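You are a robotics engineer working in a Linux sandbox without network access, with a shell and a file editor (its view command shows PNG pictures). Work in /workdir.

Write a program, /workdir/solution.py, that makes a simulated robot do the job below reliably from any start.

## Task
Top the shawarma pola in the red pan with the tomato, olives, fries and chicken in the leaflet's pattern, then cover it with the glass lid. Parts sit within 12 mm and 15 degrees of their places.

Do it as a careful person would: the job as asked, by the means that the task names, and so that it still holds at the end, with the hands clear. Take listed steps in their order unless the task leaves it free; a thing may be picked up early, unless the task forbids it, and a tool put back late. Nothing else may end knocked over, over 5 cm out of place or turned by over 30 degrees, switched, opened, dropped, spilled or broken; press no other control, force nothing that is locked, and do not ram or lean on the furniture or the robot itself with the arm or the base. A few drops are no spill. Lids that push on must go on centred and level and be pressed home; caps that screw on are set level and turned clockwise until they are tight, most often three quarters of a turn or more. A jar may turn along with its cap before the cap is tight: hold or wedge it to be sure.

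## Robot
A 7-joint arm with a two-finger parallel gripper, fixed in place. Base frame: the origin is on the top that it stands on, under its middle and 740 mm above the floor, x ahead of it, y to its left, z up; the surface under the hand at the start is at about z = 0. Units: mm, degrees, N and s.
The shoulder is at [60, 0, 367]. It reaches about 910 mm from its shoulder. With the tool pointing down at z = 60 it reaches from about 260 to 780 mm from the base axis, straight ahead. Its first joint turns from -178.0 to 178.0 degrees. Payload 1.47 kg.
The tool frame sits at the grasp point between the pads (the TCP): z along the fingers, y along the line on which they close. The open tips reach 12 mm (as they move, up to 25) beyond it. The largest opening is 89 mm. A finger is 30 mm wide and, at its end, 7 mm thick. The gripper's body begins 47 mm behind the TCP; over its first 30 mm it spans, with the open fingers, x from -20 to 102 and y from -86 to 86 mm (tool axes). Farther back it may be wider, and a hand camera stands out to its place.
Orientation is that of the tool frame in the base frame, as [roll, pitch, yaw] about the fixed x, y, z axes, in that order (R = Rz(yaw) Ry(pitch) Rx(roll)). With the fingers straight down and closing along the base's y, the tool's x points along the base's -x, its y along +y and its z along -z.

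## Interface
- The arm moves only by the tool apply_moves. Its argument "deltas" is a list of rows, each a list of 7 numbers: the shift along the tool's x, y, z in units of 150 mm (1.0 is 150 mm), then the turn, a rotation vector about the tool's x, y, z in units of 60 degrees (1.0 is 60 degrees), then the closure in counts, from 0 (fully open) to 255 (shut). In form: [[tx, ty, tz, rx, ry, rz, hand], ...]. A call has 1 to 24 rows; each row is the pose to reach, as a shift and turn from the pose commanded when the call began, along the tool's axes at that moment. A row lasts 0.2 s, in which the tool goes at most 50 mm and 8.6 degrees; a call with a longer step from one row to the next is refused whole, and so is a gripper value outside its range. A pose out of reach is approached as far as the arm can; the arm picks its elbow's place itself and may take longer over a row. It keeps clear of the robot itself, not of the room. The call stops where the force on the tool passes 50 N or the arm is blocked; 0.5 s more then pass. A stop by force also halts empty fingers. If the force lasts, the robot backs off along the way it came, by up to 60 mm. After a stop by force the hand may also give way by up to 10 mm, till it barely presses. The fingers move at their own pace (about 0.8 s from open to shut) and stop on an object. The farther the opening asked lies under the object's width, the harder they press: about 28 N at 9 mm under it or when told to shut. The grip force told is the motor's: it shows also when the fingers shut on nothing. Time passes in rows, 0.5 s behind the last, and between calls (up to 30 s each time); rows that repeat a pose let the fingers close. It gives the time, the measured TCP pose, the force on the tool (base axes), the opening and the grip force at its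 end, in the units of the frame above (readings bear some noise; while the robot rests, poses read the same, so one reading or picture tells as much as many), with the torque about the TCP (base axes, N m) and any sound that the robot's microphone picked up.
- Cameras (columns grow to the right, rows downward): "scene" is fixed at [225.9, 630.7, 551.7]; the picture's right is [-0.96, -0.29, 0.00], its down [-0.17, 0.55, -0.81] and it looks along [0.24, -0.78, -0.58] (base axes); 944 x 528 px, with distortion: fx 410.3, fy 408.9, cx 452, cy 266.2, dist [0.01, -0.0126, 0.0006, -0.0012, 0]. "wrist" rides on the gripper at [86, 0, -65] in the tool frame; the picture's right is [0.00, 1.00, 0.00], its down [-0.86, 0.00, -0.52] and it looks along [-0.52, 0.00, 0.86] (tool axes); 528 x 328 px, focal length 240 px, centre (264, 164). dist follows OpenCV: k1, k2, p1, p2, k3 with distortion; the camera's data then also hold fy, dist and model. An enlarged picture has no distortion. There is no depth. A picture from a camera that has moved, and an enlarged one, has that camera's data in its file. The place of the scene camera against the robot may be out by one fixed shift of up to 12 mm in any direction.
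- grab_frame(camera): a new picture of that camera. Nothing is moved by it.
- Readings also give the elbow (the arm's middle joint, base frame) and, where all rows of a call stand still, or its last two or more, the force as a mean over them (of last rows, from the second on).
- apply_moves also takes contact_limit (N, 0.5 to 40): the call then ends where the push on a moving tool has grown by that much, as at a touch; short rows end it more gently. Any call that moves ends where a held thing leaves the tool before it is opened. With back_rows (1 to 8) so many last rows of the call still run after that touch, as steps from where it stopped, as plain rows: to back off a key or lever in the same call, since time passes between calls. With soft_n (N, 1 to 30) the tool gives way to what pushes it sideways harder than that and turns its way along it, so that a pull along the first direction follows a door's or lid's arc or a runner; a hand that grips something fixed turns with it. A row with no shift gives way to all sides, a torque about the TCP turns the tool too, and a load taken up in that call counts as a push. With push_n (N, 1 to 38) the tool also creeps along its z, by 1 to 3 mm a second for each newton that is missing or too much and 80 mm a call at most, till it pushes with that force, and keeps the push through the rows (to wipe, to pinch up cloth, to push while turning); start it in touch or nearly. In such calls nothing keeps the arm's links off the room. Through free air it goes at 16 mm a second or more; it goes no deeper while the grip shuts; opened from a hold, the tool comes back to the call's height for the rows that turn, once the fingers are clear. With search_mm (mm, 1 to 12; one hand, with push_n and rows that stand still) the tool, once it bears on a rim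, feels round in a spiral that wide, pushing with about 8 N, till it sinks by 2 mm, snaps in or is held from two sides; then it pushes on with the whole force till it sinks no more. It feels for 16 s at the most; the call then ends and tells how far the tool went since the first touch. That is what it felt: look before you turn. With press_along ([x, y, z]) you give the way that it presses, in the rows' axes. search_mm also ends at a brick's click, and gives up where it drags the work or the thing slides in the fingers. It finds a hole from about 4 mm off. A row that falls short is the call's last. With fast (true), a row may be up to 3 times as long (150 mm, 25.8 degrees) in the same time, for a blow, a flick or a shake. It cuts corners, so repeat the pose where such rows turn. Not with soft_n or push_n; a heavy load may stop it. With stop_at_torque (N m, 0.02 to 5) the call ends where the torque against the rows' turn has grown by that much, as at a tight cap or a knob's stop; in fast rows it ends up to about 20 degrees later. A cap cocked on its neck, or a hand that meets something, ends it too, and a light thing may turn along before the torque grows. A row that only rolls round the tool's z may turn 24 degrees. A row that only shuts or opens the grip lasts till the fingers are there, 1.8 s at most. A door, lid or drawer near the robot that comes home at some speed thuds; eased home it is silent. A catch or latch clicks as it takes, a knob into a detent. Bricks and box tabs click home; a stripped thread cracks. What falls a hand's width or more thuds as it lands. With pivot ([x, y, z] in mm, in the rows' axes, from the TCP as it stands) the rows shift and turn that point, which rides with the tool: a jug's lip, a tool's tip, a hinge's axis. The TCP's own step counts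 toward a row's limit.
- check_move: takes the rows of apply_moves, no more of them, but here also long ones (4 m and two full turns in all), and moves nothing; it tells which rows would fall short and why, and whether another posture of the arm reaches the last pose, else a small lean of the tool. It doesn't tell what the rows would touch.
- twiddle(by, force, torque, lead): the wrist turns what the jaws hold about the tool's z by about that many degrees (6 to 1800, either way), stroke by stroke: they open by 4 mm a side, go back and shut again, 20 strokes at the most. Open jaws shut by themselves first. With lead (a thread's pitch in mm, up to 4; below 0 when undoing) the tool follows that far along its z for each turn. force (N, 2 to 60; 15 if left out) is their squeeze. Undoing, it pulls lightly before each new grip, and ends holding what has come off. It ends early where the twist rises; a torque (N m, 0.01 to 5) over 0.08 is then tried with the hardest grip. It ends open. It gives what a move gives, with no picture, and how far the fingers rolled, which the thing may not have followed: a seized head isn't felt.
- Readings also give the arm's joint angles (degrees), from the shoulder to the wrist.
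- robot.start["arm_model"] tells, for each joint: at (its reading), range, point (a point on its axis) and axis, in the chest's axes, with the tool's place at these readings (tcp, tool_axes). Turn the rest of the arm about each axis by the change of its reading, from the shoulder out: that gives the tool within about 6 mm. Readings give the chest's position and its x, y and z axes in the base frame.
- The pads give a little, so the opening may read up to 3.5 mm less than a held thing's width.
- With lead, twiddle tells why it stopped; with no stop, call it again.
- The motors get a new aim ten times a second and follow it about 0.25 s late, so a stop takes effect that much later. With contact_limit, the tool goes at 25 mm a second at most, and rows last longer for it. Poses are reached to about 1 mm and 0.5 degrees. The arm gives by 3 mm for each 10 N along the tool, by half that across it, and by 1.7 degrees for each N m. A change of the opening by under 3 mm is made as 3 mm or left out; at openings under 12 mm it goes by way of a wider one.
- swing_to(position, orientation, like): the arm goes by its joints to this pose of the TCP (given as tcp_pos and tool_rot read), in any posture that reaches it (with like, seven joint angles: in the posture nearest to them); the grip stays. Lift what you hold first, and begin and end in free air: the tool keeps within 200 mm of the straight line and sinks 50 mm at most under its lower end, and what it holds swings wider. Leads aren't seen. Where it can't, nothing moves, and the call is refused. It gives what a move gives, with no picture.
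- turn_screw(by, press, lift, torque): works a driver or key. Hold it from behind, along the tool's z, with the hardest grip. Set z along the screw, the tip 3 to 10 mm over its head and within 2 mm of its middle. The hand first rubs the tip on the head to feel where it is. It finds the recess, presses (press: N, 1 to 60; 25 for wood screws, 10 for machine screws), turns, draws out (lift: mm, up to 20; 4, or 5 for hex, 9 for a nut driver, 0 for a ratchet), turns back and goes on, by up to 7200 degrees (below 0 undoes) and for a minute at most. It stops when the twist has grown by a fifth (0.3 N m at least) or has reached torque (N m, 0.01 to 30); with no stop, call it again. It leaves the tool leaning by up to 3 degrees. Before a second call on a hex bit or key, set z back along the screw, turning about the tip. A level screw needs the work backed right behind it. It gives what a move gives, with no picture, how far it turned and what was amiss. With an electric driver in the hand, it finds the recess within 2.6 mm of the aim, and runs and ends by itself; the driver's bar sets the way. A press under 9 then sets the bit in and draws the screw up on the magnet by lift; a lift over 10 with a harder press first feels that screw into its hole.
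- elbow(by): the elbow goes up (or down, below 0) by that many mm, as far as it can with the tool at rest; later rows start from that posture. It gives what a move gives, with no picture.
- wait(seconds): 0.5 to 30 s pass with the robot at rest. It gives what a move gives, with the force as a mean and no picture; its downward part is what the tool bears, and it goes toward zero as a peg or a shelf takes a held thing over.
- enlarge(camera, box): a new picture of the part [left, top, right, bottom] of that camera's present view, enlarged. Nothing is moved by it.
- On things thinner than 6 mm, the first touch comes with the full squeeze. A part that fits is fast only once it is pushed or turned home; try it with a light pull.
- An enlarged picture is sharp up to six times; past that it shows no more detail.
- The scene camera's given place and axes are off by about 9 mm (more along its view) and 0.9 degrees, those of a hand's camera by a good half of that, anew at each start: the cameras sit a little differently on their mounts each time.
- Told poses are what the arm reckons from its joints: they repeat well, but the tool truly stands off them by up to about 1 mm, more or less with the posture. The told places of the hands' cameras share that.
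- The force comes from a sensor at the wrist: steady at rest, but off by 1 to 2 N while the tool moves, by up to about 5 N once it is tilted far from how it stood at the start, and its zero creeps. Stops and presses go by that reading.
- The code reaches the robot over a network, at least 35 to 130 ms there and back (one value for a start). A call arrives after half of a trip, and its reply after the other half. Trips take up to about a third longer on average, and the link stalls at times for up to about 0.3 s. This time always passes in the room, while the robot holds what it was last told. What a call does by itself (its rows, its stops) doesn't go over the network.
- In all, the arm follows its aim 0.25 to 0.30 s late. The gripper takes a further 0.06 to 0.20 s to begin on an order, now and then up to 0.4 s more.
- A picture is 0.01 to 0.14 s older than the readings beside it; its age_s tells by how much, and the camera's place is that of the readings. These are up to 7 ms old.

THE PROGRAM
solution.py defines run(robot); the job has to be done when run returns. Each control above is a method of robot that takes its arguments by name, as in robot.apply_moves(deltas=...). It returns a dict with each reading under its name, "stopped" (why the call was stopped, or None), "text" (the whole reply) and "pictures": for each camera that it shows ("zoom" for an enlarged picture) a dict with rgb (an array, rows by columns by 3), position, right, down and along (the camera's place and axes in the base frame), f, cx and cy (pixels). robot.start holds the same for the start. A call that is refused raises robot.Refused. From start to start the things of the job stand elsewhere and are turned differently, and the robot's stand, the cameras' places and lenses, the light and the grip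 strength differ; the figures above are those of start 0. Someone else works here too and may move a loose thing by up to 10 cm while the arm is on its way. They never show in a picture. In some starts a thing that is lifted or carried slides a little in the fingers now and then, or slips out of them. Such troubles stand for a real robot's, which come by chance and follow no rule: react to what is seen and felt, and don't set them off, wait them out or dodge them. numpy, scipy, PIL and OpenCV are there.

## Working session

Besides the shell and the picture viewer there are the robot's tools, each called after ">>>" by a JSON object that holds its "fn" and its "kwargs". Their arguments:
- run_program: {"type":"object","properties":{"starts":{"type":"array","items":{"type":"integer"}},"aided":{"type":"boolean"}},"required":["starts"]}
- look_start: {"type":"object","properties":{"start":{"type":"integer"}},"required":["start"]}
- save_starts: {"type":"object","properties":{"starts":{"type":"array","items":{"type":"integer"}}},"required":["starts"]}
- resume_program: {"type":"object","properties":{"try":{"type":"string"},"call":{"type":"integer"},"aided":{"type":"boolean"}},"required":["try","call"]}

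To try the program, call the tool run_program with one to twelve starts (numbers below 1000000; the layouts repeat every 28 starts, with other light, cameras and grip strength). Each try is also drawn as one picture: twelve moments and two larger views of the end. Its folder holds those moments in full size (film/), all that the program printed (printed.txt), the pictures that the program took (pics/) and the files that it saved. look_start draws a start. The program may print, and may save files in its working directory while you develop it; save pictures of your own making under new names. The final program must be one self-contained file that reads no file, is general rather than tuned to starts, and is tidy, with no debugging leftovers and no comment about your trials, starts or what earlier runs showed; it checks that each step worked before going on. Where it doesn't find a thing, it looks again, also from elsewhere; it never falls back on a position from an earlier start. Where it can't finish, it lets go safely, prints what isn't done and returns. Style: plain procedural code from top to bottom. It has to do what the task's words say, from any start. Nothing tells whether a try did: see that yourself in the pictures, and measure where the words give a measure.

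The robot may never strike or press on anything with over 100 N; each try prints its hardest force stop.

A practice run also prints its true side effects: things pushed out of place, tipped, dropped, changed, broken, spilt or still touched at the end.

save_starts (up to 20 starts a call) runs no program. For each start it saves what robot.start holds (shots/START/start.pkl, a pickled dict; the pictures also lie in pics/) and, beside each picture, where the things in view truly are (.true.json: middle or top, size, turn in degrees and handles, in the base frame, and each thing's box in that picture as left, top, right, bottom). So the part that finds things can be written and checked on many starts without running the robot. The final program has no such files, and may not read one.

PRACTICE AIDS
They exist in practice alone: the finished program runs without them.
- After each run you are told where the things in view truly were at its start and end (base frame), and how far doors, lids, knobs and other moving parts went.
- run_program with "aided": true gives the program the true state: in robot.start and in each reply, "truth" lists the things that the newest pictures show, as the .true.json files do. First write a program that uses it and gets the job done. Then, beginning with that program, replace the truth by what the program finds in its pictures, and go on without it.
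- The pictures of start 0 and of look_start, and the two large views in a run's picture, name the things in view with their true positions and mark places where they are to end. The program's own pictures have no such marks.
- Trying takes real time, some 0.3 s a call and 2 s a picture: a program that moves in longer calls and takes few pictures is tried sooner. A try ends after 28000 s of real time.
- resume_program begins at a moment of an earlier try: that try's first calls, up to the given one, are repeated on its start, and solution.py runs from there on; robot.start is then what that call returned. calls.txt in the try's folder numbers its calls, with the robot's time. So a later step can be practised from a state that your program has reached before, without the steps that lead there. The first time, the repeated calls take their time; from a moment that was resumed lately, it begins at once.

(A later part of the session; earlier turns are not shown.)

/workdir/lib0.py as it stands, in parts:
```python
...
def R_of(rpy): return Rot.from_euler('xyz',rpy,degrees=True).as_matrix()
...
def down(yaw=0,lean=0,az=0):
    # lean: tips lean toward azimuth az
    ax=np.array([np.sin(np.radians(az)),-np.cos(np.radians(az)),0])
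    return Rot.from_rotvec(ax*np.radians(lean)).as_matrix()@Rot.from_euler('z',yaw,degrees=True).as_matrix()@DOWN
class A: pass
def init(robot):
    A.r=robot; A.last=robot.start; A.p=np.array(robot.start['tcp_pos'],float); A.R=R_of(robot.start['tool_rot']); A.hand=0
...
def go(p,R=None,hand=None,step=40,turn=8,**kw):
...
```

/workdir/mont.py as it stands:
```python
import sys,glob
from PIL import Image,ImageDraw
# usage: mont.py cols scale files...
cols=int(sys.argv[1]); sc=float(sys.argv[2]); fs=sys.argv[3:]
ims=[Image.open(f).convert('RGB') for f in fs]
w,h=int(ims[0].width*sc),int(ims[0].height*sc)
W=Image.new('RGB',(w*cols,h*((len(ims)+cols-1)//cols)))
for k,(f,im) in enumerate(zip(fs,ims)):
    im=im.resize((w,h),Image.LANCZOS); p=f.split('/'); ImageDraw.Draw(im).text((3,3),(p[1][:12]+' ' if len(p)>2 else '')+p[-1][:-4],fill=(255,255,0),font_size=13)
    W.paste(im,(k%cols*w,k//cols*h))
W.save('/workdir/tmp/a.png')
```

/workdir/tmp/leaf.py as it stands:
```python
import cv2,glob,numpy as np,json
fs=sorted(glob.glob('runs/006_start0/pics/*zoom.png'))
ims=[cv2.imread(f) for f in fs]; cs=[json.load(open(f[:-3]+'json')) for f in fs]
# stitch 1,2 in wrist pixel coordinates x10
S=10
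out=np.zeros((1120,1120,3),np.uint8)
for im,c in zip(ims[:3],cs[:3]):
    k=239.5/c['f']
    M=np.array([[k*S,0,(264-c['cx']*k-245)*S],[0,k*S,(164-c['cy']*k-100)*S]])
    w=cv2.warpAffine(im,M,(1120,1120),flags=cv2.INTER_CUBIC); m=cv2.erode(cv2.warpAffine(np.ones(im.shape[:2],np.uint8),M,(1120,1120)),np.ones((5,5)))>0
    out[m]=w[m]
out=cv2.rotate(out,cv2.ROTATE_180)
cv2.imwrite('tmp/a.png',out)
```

View /workdir/tmp/a.png

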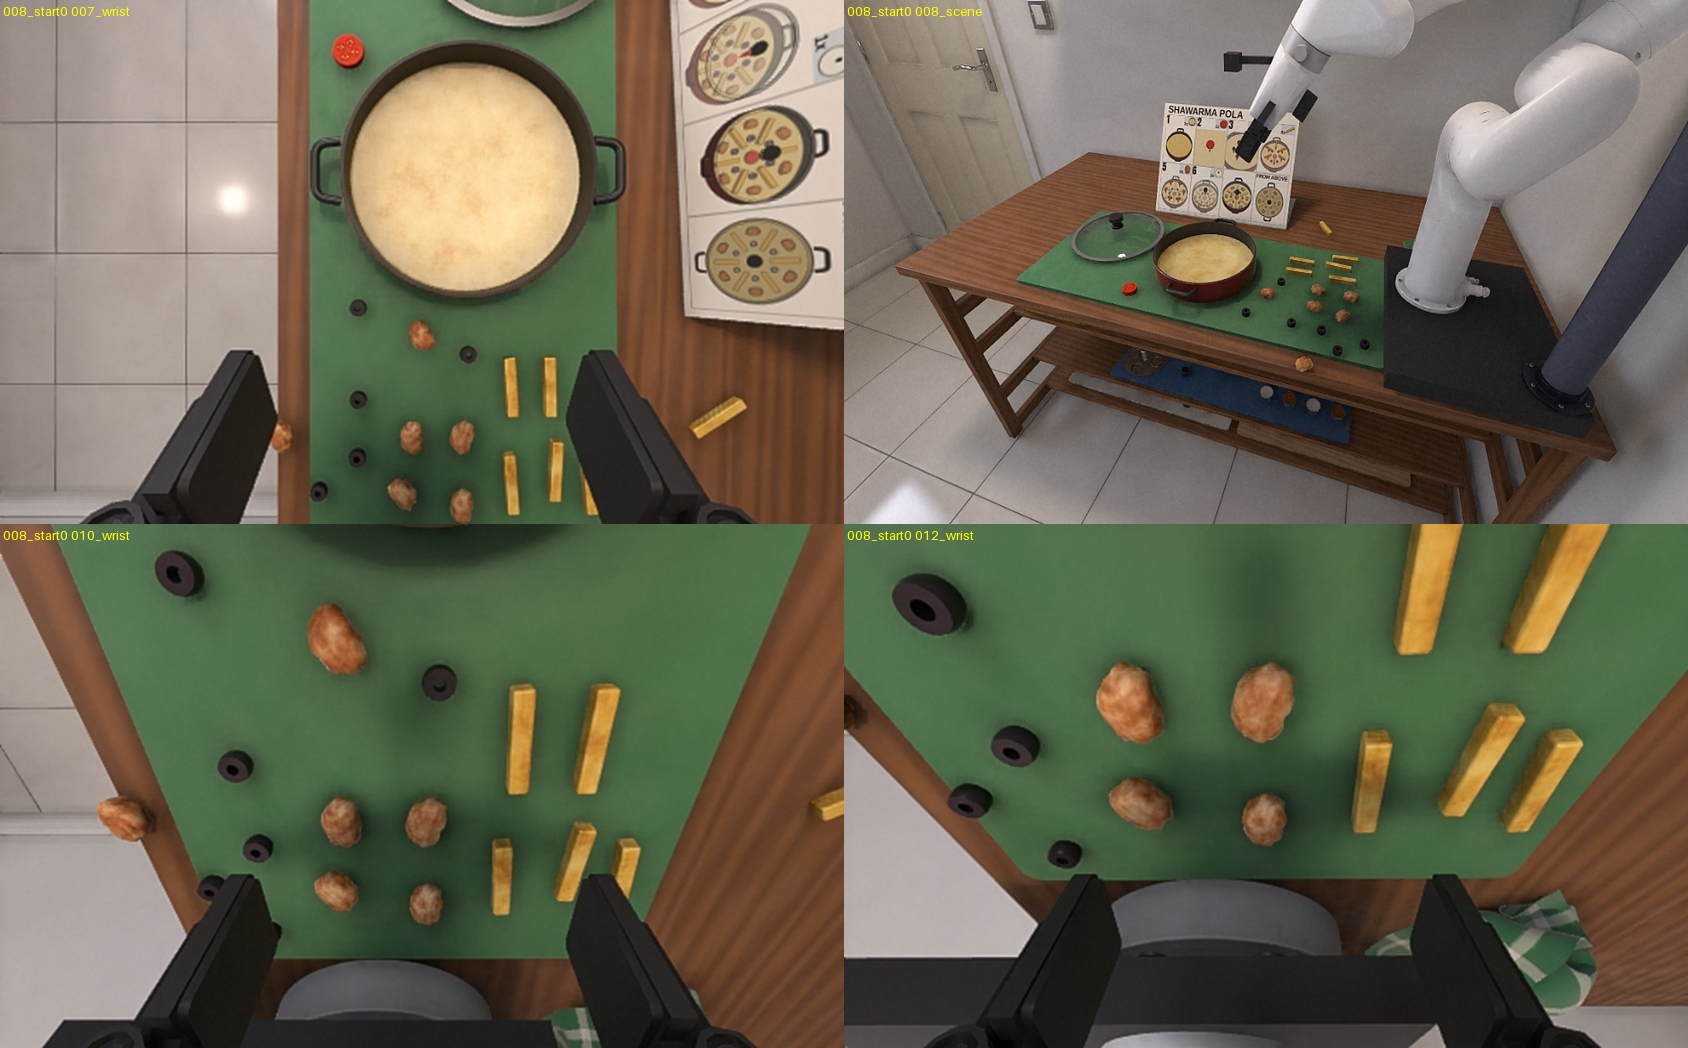

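```bash
cd /workdir; cat >> lib0.py <<'EOF'
import time
def rpy(R): return [float(v) for v in Rot.from_matrix(R).as_euler('xyz',degrees=True)]
def sync(r):
    A.last=r; A.p=np.array(r['tcp_pos'],float); A.R=R_of(r['tool_rot'])
def J(r=None):
    r=r or A.last; return (r['t'],r['tcp_pos'],r['tool_rot'],r['joint angles'],'F',r['force'],r['grip_width'],r['finger_force'],r['stopped'])
def grip(c):
    r=A.r.apply_moves(deltas=[[0,0,0,0,0,0,c]]); A.hand=c; A.last=r; return r
EOF
cat lib0.py > solution.py; cat >> solution.py <<'EOF'
def run(robot):
    init(robot); t=time.time()
    go([328,5,60],down(180)); print(J(),time.time()-t)
    for c in (40,80,120,150,180,200,215,230,255,170):
        r=grip(c); print(c,r['t'],r['grip_width'],r['finger_force'],round(time.time()-t,1))
    go([328,5,42]); print(J())
    r=go([328,5,30],step=1,contact_limit=3); print(J(),time.time()-t)
    r=robot.wait(seconds=0.5); print(J(r))
    go([328,5,130]); go([553,-45,130]); go([553,-45,90]); print(J(),time.time()-t)
    robot.grab_frame(camera='wrist')
    r=go([553,-45,50],step=1,contact_limit=3); print(J(),time.time()-t)
    r=robot.wait(seconds=0.5); print(J(r))
    for k in range(4):
        r=go(A.p-[0,0,1.5]); print(J())
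    go([553,-45,200]); robot.grab_frame(camera='wrist')
    for p,w in (([313,70,37.5],165),([273,-43,38],150),([328,-96,37.5],190)):
        go([p[0],p[1],130],hand=w); go(p); print(J())
        r=grip(255); print(J(),r['text'].split('\n')[-3:])
        go([p[0],p[1],100]); print(J()); robot.enlarge(camera='wrist',box=[154,130,374,290])
        go(p); grip(w); go([p[0],p[1],100]); 
    print(time.time()-t)
EOF
```

```text
(no output)
```

>>> {"fn": "resume_program", "kwargs": {"try": "runs/008_start0", "call": 9}}

```text
start 0: the program ran to its end; ended at 74 s after 51 calls; force stops 0; side effects: none; picture: runs/009_start0/film.png
truly, at the start (base frame, mm): red nonstick pan middle [553.0, -45.0, 38.0], turned -180.0 degrees; glass lid middle [843.0, -108.0, 40.0], turned 91.0 degrees; french fry middle [290.0, -327.0, 6.0], turned 123.0 degrees; chicken piece middle [383.0, 1.0, 18.0], turned -154.0 degrees; olive ring middle [413.0, 70.0, 15.0], turned 0.0 degrees; french fry middle [223.0, -180.0, 16.0], turned -175.0 degrees; chicken piece middle [273.0, -43.0, 18.0], turned 165.0 degrees; olive ring middle [362.0, -50.0, 15.0], turned -62.0 degrees; french fry middle [328.0, -138.0, 16.0], turned -179.0 degrees; chicken piece middle [198.0, -43.0, 18.0], turned 176.0 degrees; olive ring middle [313.0, 70.0, 15.0], turned 0.0 degrees; french fry middle [237.0, -144.0, 16.0], turned 177.0 degrees; chicken piece middle [271.0, 157.0, 8.0], turned -152.0 degrees; olive ring middle [250.0, 71.0, 15.0], turned 160.0 degrees; french fry middle [328.0, -96.0, 16.0], turned -176.0 degrees; chicken piece middle [273.0, 11.0, 18.0], turned -178.0 degrees
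truly, at the end (base frame, mm): red nonstick pan middle [553.0, -45.0, 38.0], turned 180.0 degrees; glass lid middle [843.0, -108.0, 40.0], turned 91.0 degrees; french fry middle [290.0, -327.0, 6.0], turned 123.0 degrees; chicken piece middle [383.0, 1.0, 18.0], turned -154.0 degrees; olive ring middle [413.0, 70.0, 15.0], turned 0.0 degrees; french fry middle [223.0, -180.0, 16.0], turned -175.0 degrees; chicken piece middle [273.0, -44.0, 18.0], turned 165.0 degrees; olive ring middle [362.0, -50.0, 15.0], turned -63.0 degrees; french fry middle [328.0, -138.0, 16.0], turned -179.0 degrees; chicken piece middle [198.0, -43.0, 18.0], turned 176.0 degrees; olive ring middle [313.0, 70.0, 15.0], turned 0.0 degrees; french fry middle [237.0, -144.0, 16.0], turned 177.0 degrees; chicken piece middle [271.0, 157.0, 8.0], turned -152.0 degrees; olive ring middle [250.0, 71.0, 15.0], turned 160.0 degrees; french fry middle [328.0, -97.0, 16.0], turned -180.0 degrees; chicken piece middle [273.0, 11.0, 18.0], turned -178.0 degrees
 25.9, -17.6]
elbow: [269.1, 20.0, 578.0]
joints allow a turn about the tool's z of: [220.0, -210.0]
chest position: [-0.3, 0.0, 366.9]
chest axes: [[1.0, 0.0, 0.0003], [0.0, 1.0, 0.0], [-0.0003, 0.0, 1.0]]
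(46.1, [553.9, -45.2, 55.1], [-179.9, 0.1, 0.1], [8.6, 34.9, -12.8, 121.0, 17.1, 25.9, -17.6], 'F', [-6.9, 0.6, 14.4], 30.4, 1.6, None)
STOP t: 47.5
tcp_pos: [551.9, -44.5, 193.7]
tool_rot: [-180.0, 0.2, 0.1]
force: [0.0, 0.1, -0.1]
ft_torque: [0.0, 0.01, 0.01]
grip_width: 30.0
finger_force: 0.1
joint angles: [13.4, 15.9, -19.1, 121.4, 7.4, 43.9, -10.6]
elbow: [189.0, 13.2, 635.0]
joints allow a turn about the tool's z of: [220.0, -170.0]
chest position: [-0.2, 0.0, 366.9]
chest axes: [[1.0, 0.0, 0.0], [0.0, 1.0, 0.0], [0.0, 0.0, 1.0]]
(50.9, [313.8, 70.4, 37.0], [-180.0, 0.2, 0.1], [16.0, 17.3, 3.5, 166.8, 14.9, -3.9, 4.4], 'F', [0.3, -0.7, 0.2], 30.0, 0.1, None)
(52.1, [313.7, 70.3, 36.9], [-180.0, 0.2, 0.1], [15.9, 17.3, 3.6, 166.8, 14.8, -4.0, 4.4], 'F', [0.4, -0.5, 0.2], 17.6, 27.9, None) ["joints allow a turn about the tool's z of: [220.0, -250.0]", 'chest position: [-0.2, 0.0, 366.9]', 'chest axes: [[1.0, 0.0, 0.0], [0.0, 1.0, 0.0], [0.0, 0.0, 1.0]]']
(53.1, [312.9, 69.7, 99.9], [-180.0, 0.2, 0.1], [31.3, -3.7, -17.3, 170.4, -4.5, 13.4, 18.3], 'F', [-0.4, -0.2, 0.3], 17.6, 28.4, None)
(60.0, [274.3, -43.5, 37.6], [-180.0, 0.2, 0.2], [79.6, -39.5, -120.1, 164.7, -100.4, 34.2, 55.1], 'F', [0.4, 0.0, 0.3], 36.3, 0.0, None)
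(61.3, [274.2, -43.4, 37.8], [-180.0, 0.2, 0.1], [79.4, -39.5, -120.0, 164.8, -100.4, 34.2, 55.1], 'F', [0.0, 0.0, 0.2], 22.2, 27.4, None) ["joints allow a turn about the tool's z of: [120.0, -230.0]", 'chest position: [-0.2, 0.0, 366.9]', 'chest axes: [[1.0, 0.0, 0.0], [0.0, 1.0, 0.0], [0.0, 0.0, 1.0]]']
(62.3, [273.4, -43.1, 99.9], [-180.0, 0.2, 0.1], [47.7, -31.9, -82.7, 172.9, -71.6, 33.6, 34.5], 'F', [0.2, -0.1, -0.2], 21.8, 27.8, None)
(68.1, [328.9, -96.2, 37.4], [-179.9, 0.2, 0.2], [90.1, -35.5, -128.3, 154.3, -85.9, 27.3, 41.3], 'F', [0.2, 0.0, 0.6], 22.6, 0.0, None)
(69.3, [328.7, -96.0, 37.4], [-179.9, 0.2, 0.2], [90.0, -35.5, -128.2, 154.3, -85.9, 27.3, 41.3], 'F', [0.1, 0.0, 0.3], 11.7, 27.5, None) ["joints allow a turn about the tool's z of: [130.0, -210.0]", 'chest position: [-0.2, 0.0, 366.9]', 'chest axes: [[1.0, 0.0, 0.0], [0.0, 1.0, 0.0], [0.0, 0.0, 1.0]]']
(70.4, [328.7, -96.1, 100.3], [-180.0, 0.2, 0.2], [64.9, -23.6, -98.2, 161.4, -58.8, 27.7, 21.5], 'F', [0.2, -0.3, 0.4], 11.7, 27.4, None)
186.9260492324829
```

```bash
cd /workdir; grep -v -E '^(chest|elbow|joints allow|joint angles|ft_t|tool_rot|grip_w|finger_f)' runs/009_start0/printed.txt | cut -c1-230 | head -48;  python3 mont.py 3 1.2 $(ls runs/009_start0/pics/*.png | tail -5)
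```

```text
(13.4, [328.2, 5.4, 60.7], [-180.0, 0.2, 0.1], [8.9, 9.9, -3.8, 167.5, 13.7, 2.8, -8.6], 'F', [-0.2, -0.2, 0.2], 88.9, 0.0, None) 3.608206272125244
40 14.4 74.9 0.1 7.2
80 15.4 60.8 0.0 10.5
120 16.6 46.8 0.0 13.5
150 17.7 36.7 0.1 16.1
180 18.9 26.1 0.1 18.6
200 19.9 18.7 0.1 22.6
215 21.1 14.0 0.0 25.3
230 22.2 8.2 0.1 28.0
255 23.4 0.0 22.6 31.1
170 24.6 30.0 0.0 34.1
(25.5, [328.5, 5.1, 42.0], [-180.0, 0.2, 0.1], [3.5, 15.9, 1.9, 166.2, 15.7, -2.0, -10.4], 'F', [0.1, -0.2, 0.2], 30.0, 0.0, None)
STOP t: 28.0
tcp_pos: [327.5, 5.4, 35.1]
force: [0.4, -0.1, 0.4]
stopped in row 10: the force on the tool changed by as much as was asked; the commanded pose now lies on the row's line, as far along as the tool got
(28.0, [327.5, 5.4, 35.1], [-180.0, 0.1, 0.1], [1.9, 18.2, 3.4, 165.9, 15.6, -4.0, -10.5], 'F', [0.4, -0.1, 0.4], 30.0, 0.0, "stopped in row 10: the force on the tool changed by as much as was asked; the commanded pose now lies on
(29.1, [327.4, 5.3, 35.1], [-180.0, 0.2, 0.1], [2.0, 18.1, 3.4, 165.9, 15.6, -4.0, -10.5], 'F', [0.3, -0.3, 0.3], 30.0, 0.1, None)
(33.1, [553.3, -45.1, 89.8], [-180.0, 0.2, 0.1], [10.6, 29.8, -15.2, 122.0, 15.1, 30.1, -15.9], 'F', [-0.2, -0.2, 0.3], 30.0, 0.0, None) 56.87309503555298
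STOP t: 41.8
tcp_pos: [553.8, -44.9, 55.3]
force: [-0.3, 0.0, 0.5]
stopped in row 17: the force on the tool changed by as much as was asked; the commanded pose now lies on the row's line, as far along as the tool got
(41.8, [553.8, -44.9, 55.3], [-180.0, 0.2, 0.1], [8.8, 34.9, -13.0, 121.0, 17.0, 26.0, -17.4], 'F', [-0.3, 0.0, 0.5], 30.0, 0.0, "stopped in row 17: the force on the tool changed by as much as was asked; the commanded pose now lie
(42.9, [553.8, -45.0, 55.3], [-180.0, 0.2, 0.1], [8.8, 34.9, -13.0, 121.0, 17.0, 26.0, -17.4], 'F', [-0.2, -0.2, 0.4], 30.0, 0.0, None)
(43.7, [553.9, -45.0, 55.2], [-180.0, 0.1, 0.1], [8.8, 34.9, -12.9, 121.0, 17.0, 25.9, -17.4], 'F', [-1.2, 0.0, 2.7], 30.0, 0.1, None)
(44.5, [553.9, -45.0, 55.2], [-180.0, 0.1, 0.1], [8.7, 34.9, -12.9, 121.0, 17.0, 25.9, -17.4], 'F', [-3.5, 0.2, 7.5], 30.0, 0.2, None)
(45.3, [553.9, -45.0, 55.1], [-180.0, 0.1, 0.1], [8.7, 34.9, -12.9, 121.0, 17.1, 25.9, -17.5], 'F', [-4.7, 0.4, 9.7], 30.0, 0.1, None)
STOP t: 46.1
tcp_pos: [553.9, -45.2, 55.1]
force: [-6.9, 0.6, 14.4]
(46.1, [553.9, -45.2, 55.1], [-179.9, 0.1, 0.1], [8.6, 34.9, -12.8, 121.0, 17.1, 25.9, -17.6], 'F', [-6.9, 0.6, 14.4], 30.4, 1.6, None)
STOP t: 47.5
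tcp_pos: [551.9, -44.5, 193.7]
force: [0.0, 0.1, -0.1]
(50.9, [313.8, 70.4, 37.0], [-180.0, 0.2, 0.1], [16.0, 17.3, 3.5, 166.8, 14.9, -3.9, 4.4], 'F', [0.3, -0.7, 0.2], 30.0, 0.1, None)
(52.1, [313.7, 70.3, 36.9], [-180.0, 0.2, 0.1], [15.9, 17.3, 3.6, 166.8, 14.8, -4.0, 4.4], 'F', [0.4, -0.5, 0.2], 17.6, 27.9, None) ["joints allow a turn about the tool's z of: [220.0, -250.0]", 'chest position: [-0.2, 0.0, 366.9]
(53.1, [312.9, 69.7, 99.9], [-180.0, 0.2, 0.1], [31.3, -3.7, -17.3, 170.4, -4.5, 13.4, 18.3], 'F', [-0.4, -0.2, 0.3], 17.6, 28.4, None)
(60.0, [274.3, -43.5, 37.6], [-180.0, 0.2, 0.2], [79.6, -39.5, -120.1, 164.7, -100.4, 34.2, 55.1], 'F', [0.4, 0.0, 0.3], 36.3, 0.0, None)
(61.3, [274.2, -43.4, 37.8], [-180.0, 0.2, 0.1], [79.4, -39.5, -120.0, 164.8, -100.4, 34.2, 55.1], 'F', [0.0, 0.0, 0.2], 22.2, 27.4, None) ["joints allow a turn about the tool's z of: [120.0, -230.0]", 'chest position: [-0.2, 0.0,
(62.3, [273.4, -43.1, 99.9], [-180.0, 0.2, 0.1], [47.7, -31.9, -82.7, 172.9, -71.6, 33.6, 34.5], 'F', [0.2, -0.1, -0.2], 21.8, 27.8, None)
(68.1, [328.9, -96.2, 37.4], [-179.9, 0.2, 0.2], [90.1, -35.5, -128.3, 154.3, -85.9, 27.3, 41.3], 'F', [0.2, 0.0, 0.6], 22.6, 0.0, None)
(69.3, [328.7, -96.0, 37.4], [-179.9, 0.2, 0.2], [90.0, -35.5, -128.2, 154.3, -85.9, 27.3, 41.3], 'F', [0.1, 0.0, 0.3], 11.7, 27.5, None) ["joints allow a turn about the tool's z of: [130.0, -210.0]", 'chest position: [-0.2, 0.0, 
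(70.4, [328.7, -96.1, 100.3], [-180.0, 0.2, 0.2], [64.9, -23.6, -98.2, 161.4, -58.8, 27.7, 21.5], 'F', [0.2, -0.3, 0.4], 11.7, 27.4, None)
186.9260492324829
```

View /workdir/tmp/a.png

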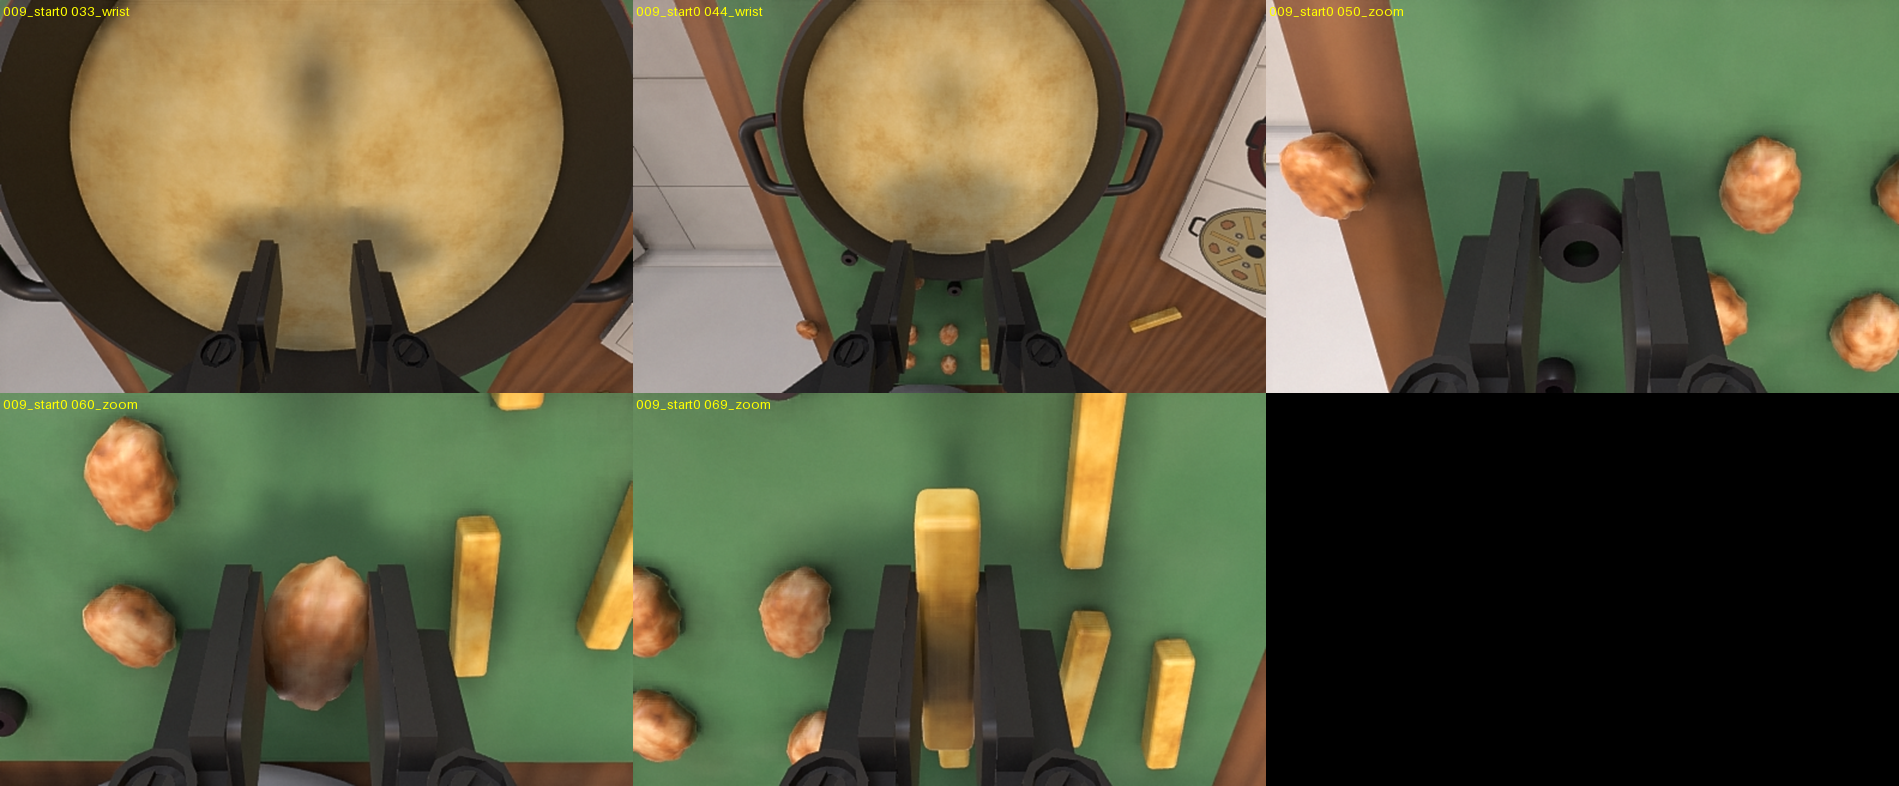

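```bash
cd /workdir
cat > core.py <<'EOF'
import numpy as np, pickle, time
from scipy.spatial.transform import Rotation as Rot
FLIP=np.diag([1.,-1,-1])
arm={}
def unit(deg): return np.array([np.cos(np.radians(deg)),np.sin(np.radians(deg))])
def pose(p,yaw=0.,lean=(0.,0.)): return np.array([*p,yaw,*lean],float)
def axes(q):
    return (Rot.from_rotvec([q[5],-q[4],0],degrees=True)*Rot.from_euler('z',q[3],degrees=True)).as_matrix()@FLIP
def measured(r,near):
    R=Rot.from_euler('xyz',r['tool_rot'],degrees=True).as_matrix(); z=R[:,2]; s=np.hypot(z[0],z[1])
    lean=z[:2]/max(s,1e-9)*np.degrees(np.arctan2(s,-z[2]))
    x=Rot.from_rotvec([-lean[1],lean[0],0],degrees=True).apply(R[:,0]); yaw=np.degrees(np.arctan2(x[1],x[0]))
    return pose(r['tcp_pos'],near+(yaw-near+180)%360-180,lean)
def init(robot):
    arm.update(robot=robot,last=robot.start,hand=0); j=robot.start['joint angles']
    arm['q']=measured(robot.start,j[0]+j[2]-j[6]-j[4]*np.cos(np.radians(j[5])))
def line(a,b,step=45,turn=8):
    n=int(np.ceil(max(np.linalg.norm(b[:3]-a[:3])/step,np.linalg.norm(b[3:]-a[3:])/turn,1)))
    return [a+(b-a)*k/n for k in range(1,n+1)]
def rows(qs,hand):
    R=axes(arm['q']); return [[*map(float,R.T@(q[:3]-arm['q'][:3])/150),*map(float,Rot.from_matrix(R.T@axes(q)).as_rotvec(degrees=True)/60),int(hand)] for q in qs]
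def go(*ways,w=None,step=45,turn=8,**kw):
    if w is not None: arm['hand']=round(255*(1-w/89))
    qs=[];a=arm['q']
    for b in ways: qs+=line(a,b,step,turn); a=b
    n=int(170/turn) if turn>8 else 21
    for i in range(0,len(qs),n):
        r=arm['last']=arm['robot'].apply_moves(deltas=rows(qs[i:i+n],arm['hand']),**kw); arm['q']=qs[i:i+n][-1]
        m=measured(r,arm['q'][3])
        if r['stopped'] or np.abs(m-arm['q']).max()>4:
            print('STOP',r['stopped'],arm['q'].round(1),m.round(1),r['text'].split('\n')[-4:-2]); arm['q']=m; return False
    return True
def J():
    r=arm['last']; return (r['t'],r['tcp_pos'],r['tool_rot'],r['joint angles'],r['elbow'],r['force'],r['grip_width'])
EOF
cat core.py > solution.py; cat >> solution.py <<'EOF'
D=[]
def shot(tag,box=None,cam='wrist'):
    r=arm['robot'].grab_frame(camera=cam) if box is None else arm['robot'].enlarge(camera=cam,box=box)
    D.append(dict(tag=tag,pic=list(r['pictures'].values())[0],truth=r.get('truth'),read={k:v for k,v in arm['last'].items() if k not in('pictures','truth')}))
    return r
F=dict(step=70,turn=16,fast=True)
def run(robot):
    init(robot); t0=time.time(); T={(t['name'],tuple(t['centre'])):t for t in robot.start['truth']}
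    q=arm['q'].copy(); print(q,time.strftime('%X'))
    go(pose([q[0],q[1],max(q[2],340)],q[3]),pose([450,-60,360],q[3]/2),pose([400,-80,340]),**F); print(J()); shot('S1')
    go(pose([600,-60,340],0,[25,0]),**F); print(J()); shot('S2')
    c=np.array(robot.start['truth'][0]['centre'][:2])
    for yaw,h,l in ((90,170,20),(0,260,45),(-90,300,15)):
        q=pose([0,0,0],yaw,l*unit(yaw)); q[:3]=[*c,30+h+60]-axes(q)@[86,0,-65]; go(q,**F); print(J()); shot('C')
    go(pose([760,-30,300],0,[45,0]),**F); print(J()); shot('S3')
    L=np.array(robot.start['truth'][1]['centre'])
    go(pose([L[0]-90,L[1],170],0,[50,0]),**F); print(J()); shot('lid')
    go(pose([740,80,130],0,[25,0]),**F); print(J()); shot('tomato')
    go(pose([400,60,140]),**F); shot('P1')
    go(pose([310,90,110],20,-12*unit(20)),**F); print(J()); shot('P2')
    go(pose([340,150,110],80),**F); print(J()); shot('P2b')
    go(pose([280,-30,120],0,[-12,0]),**F); print(J()); shot('P3')
    go(pose([300,-230,130],-35),**F); print(J()); shot('P4')
    pickle.dump(dict(D=D,start=robot.start['truth']),open('data.pkl','wb')); print('real',time.time()-t0,time.strftime('%X'))
EOF
```

```text
(no output)
```

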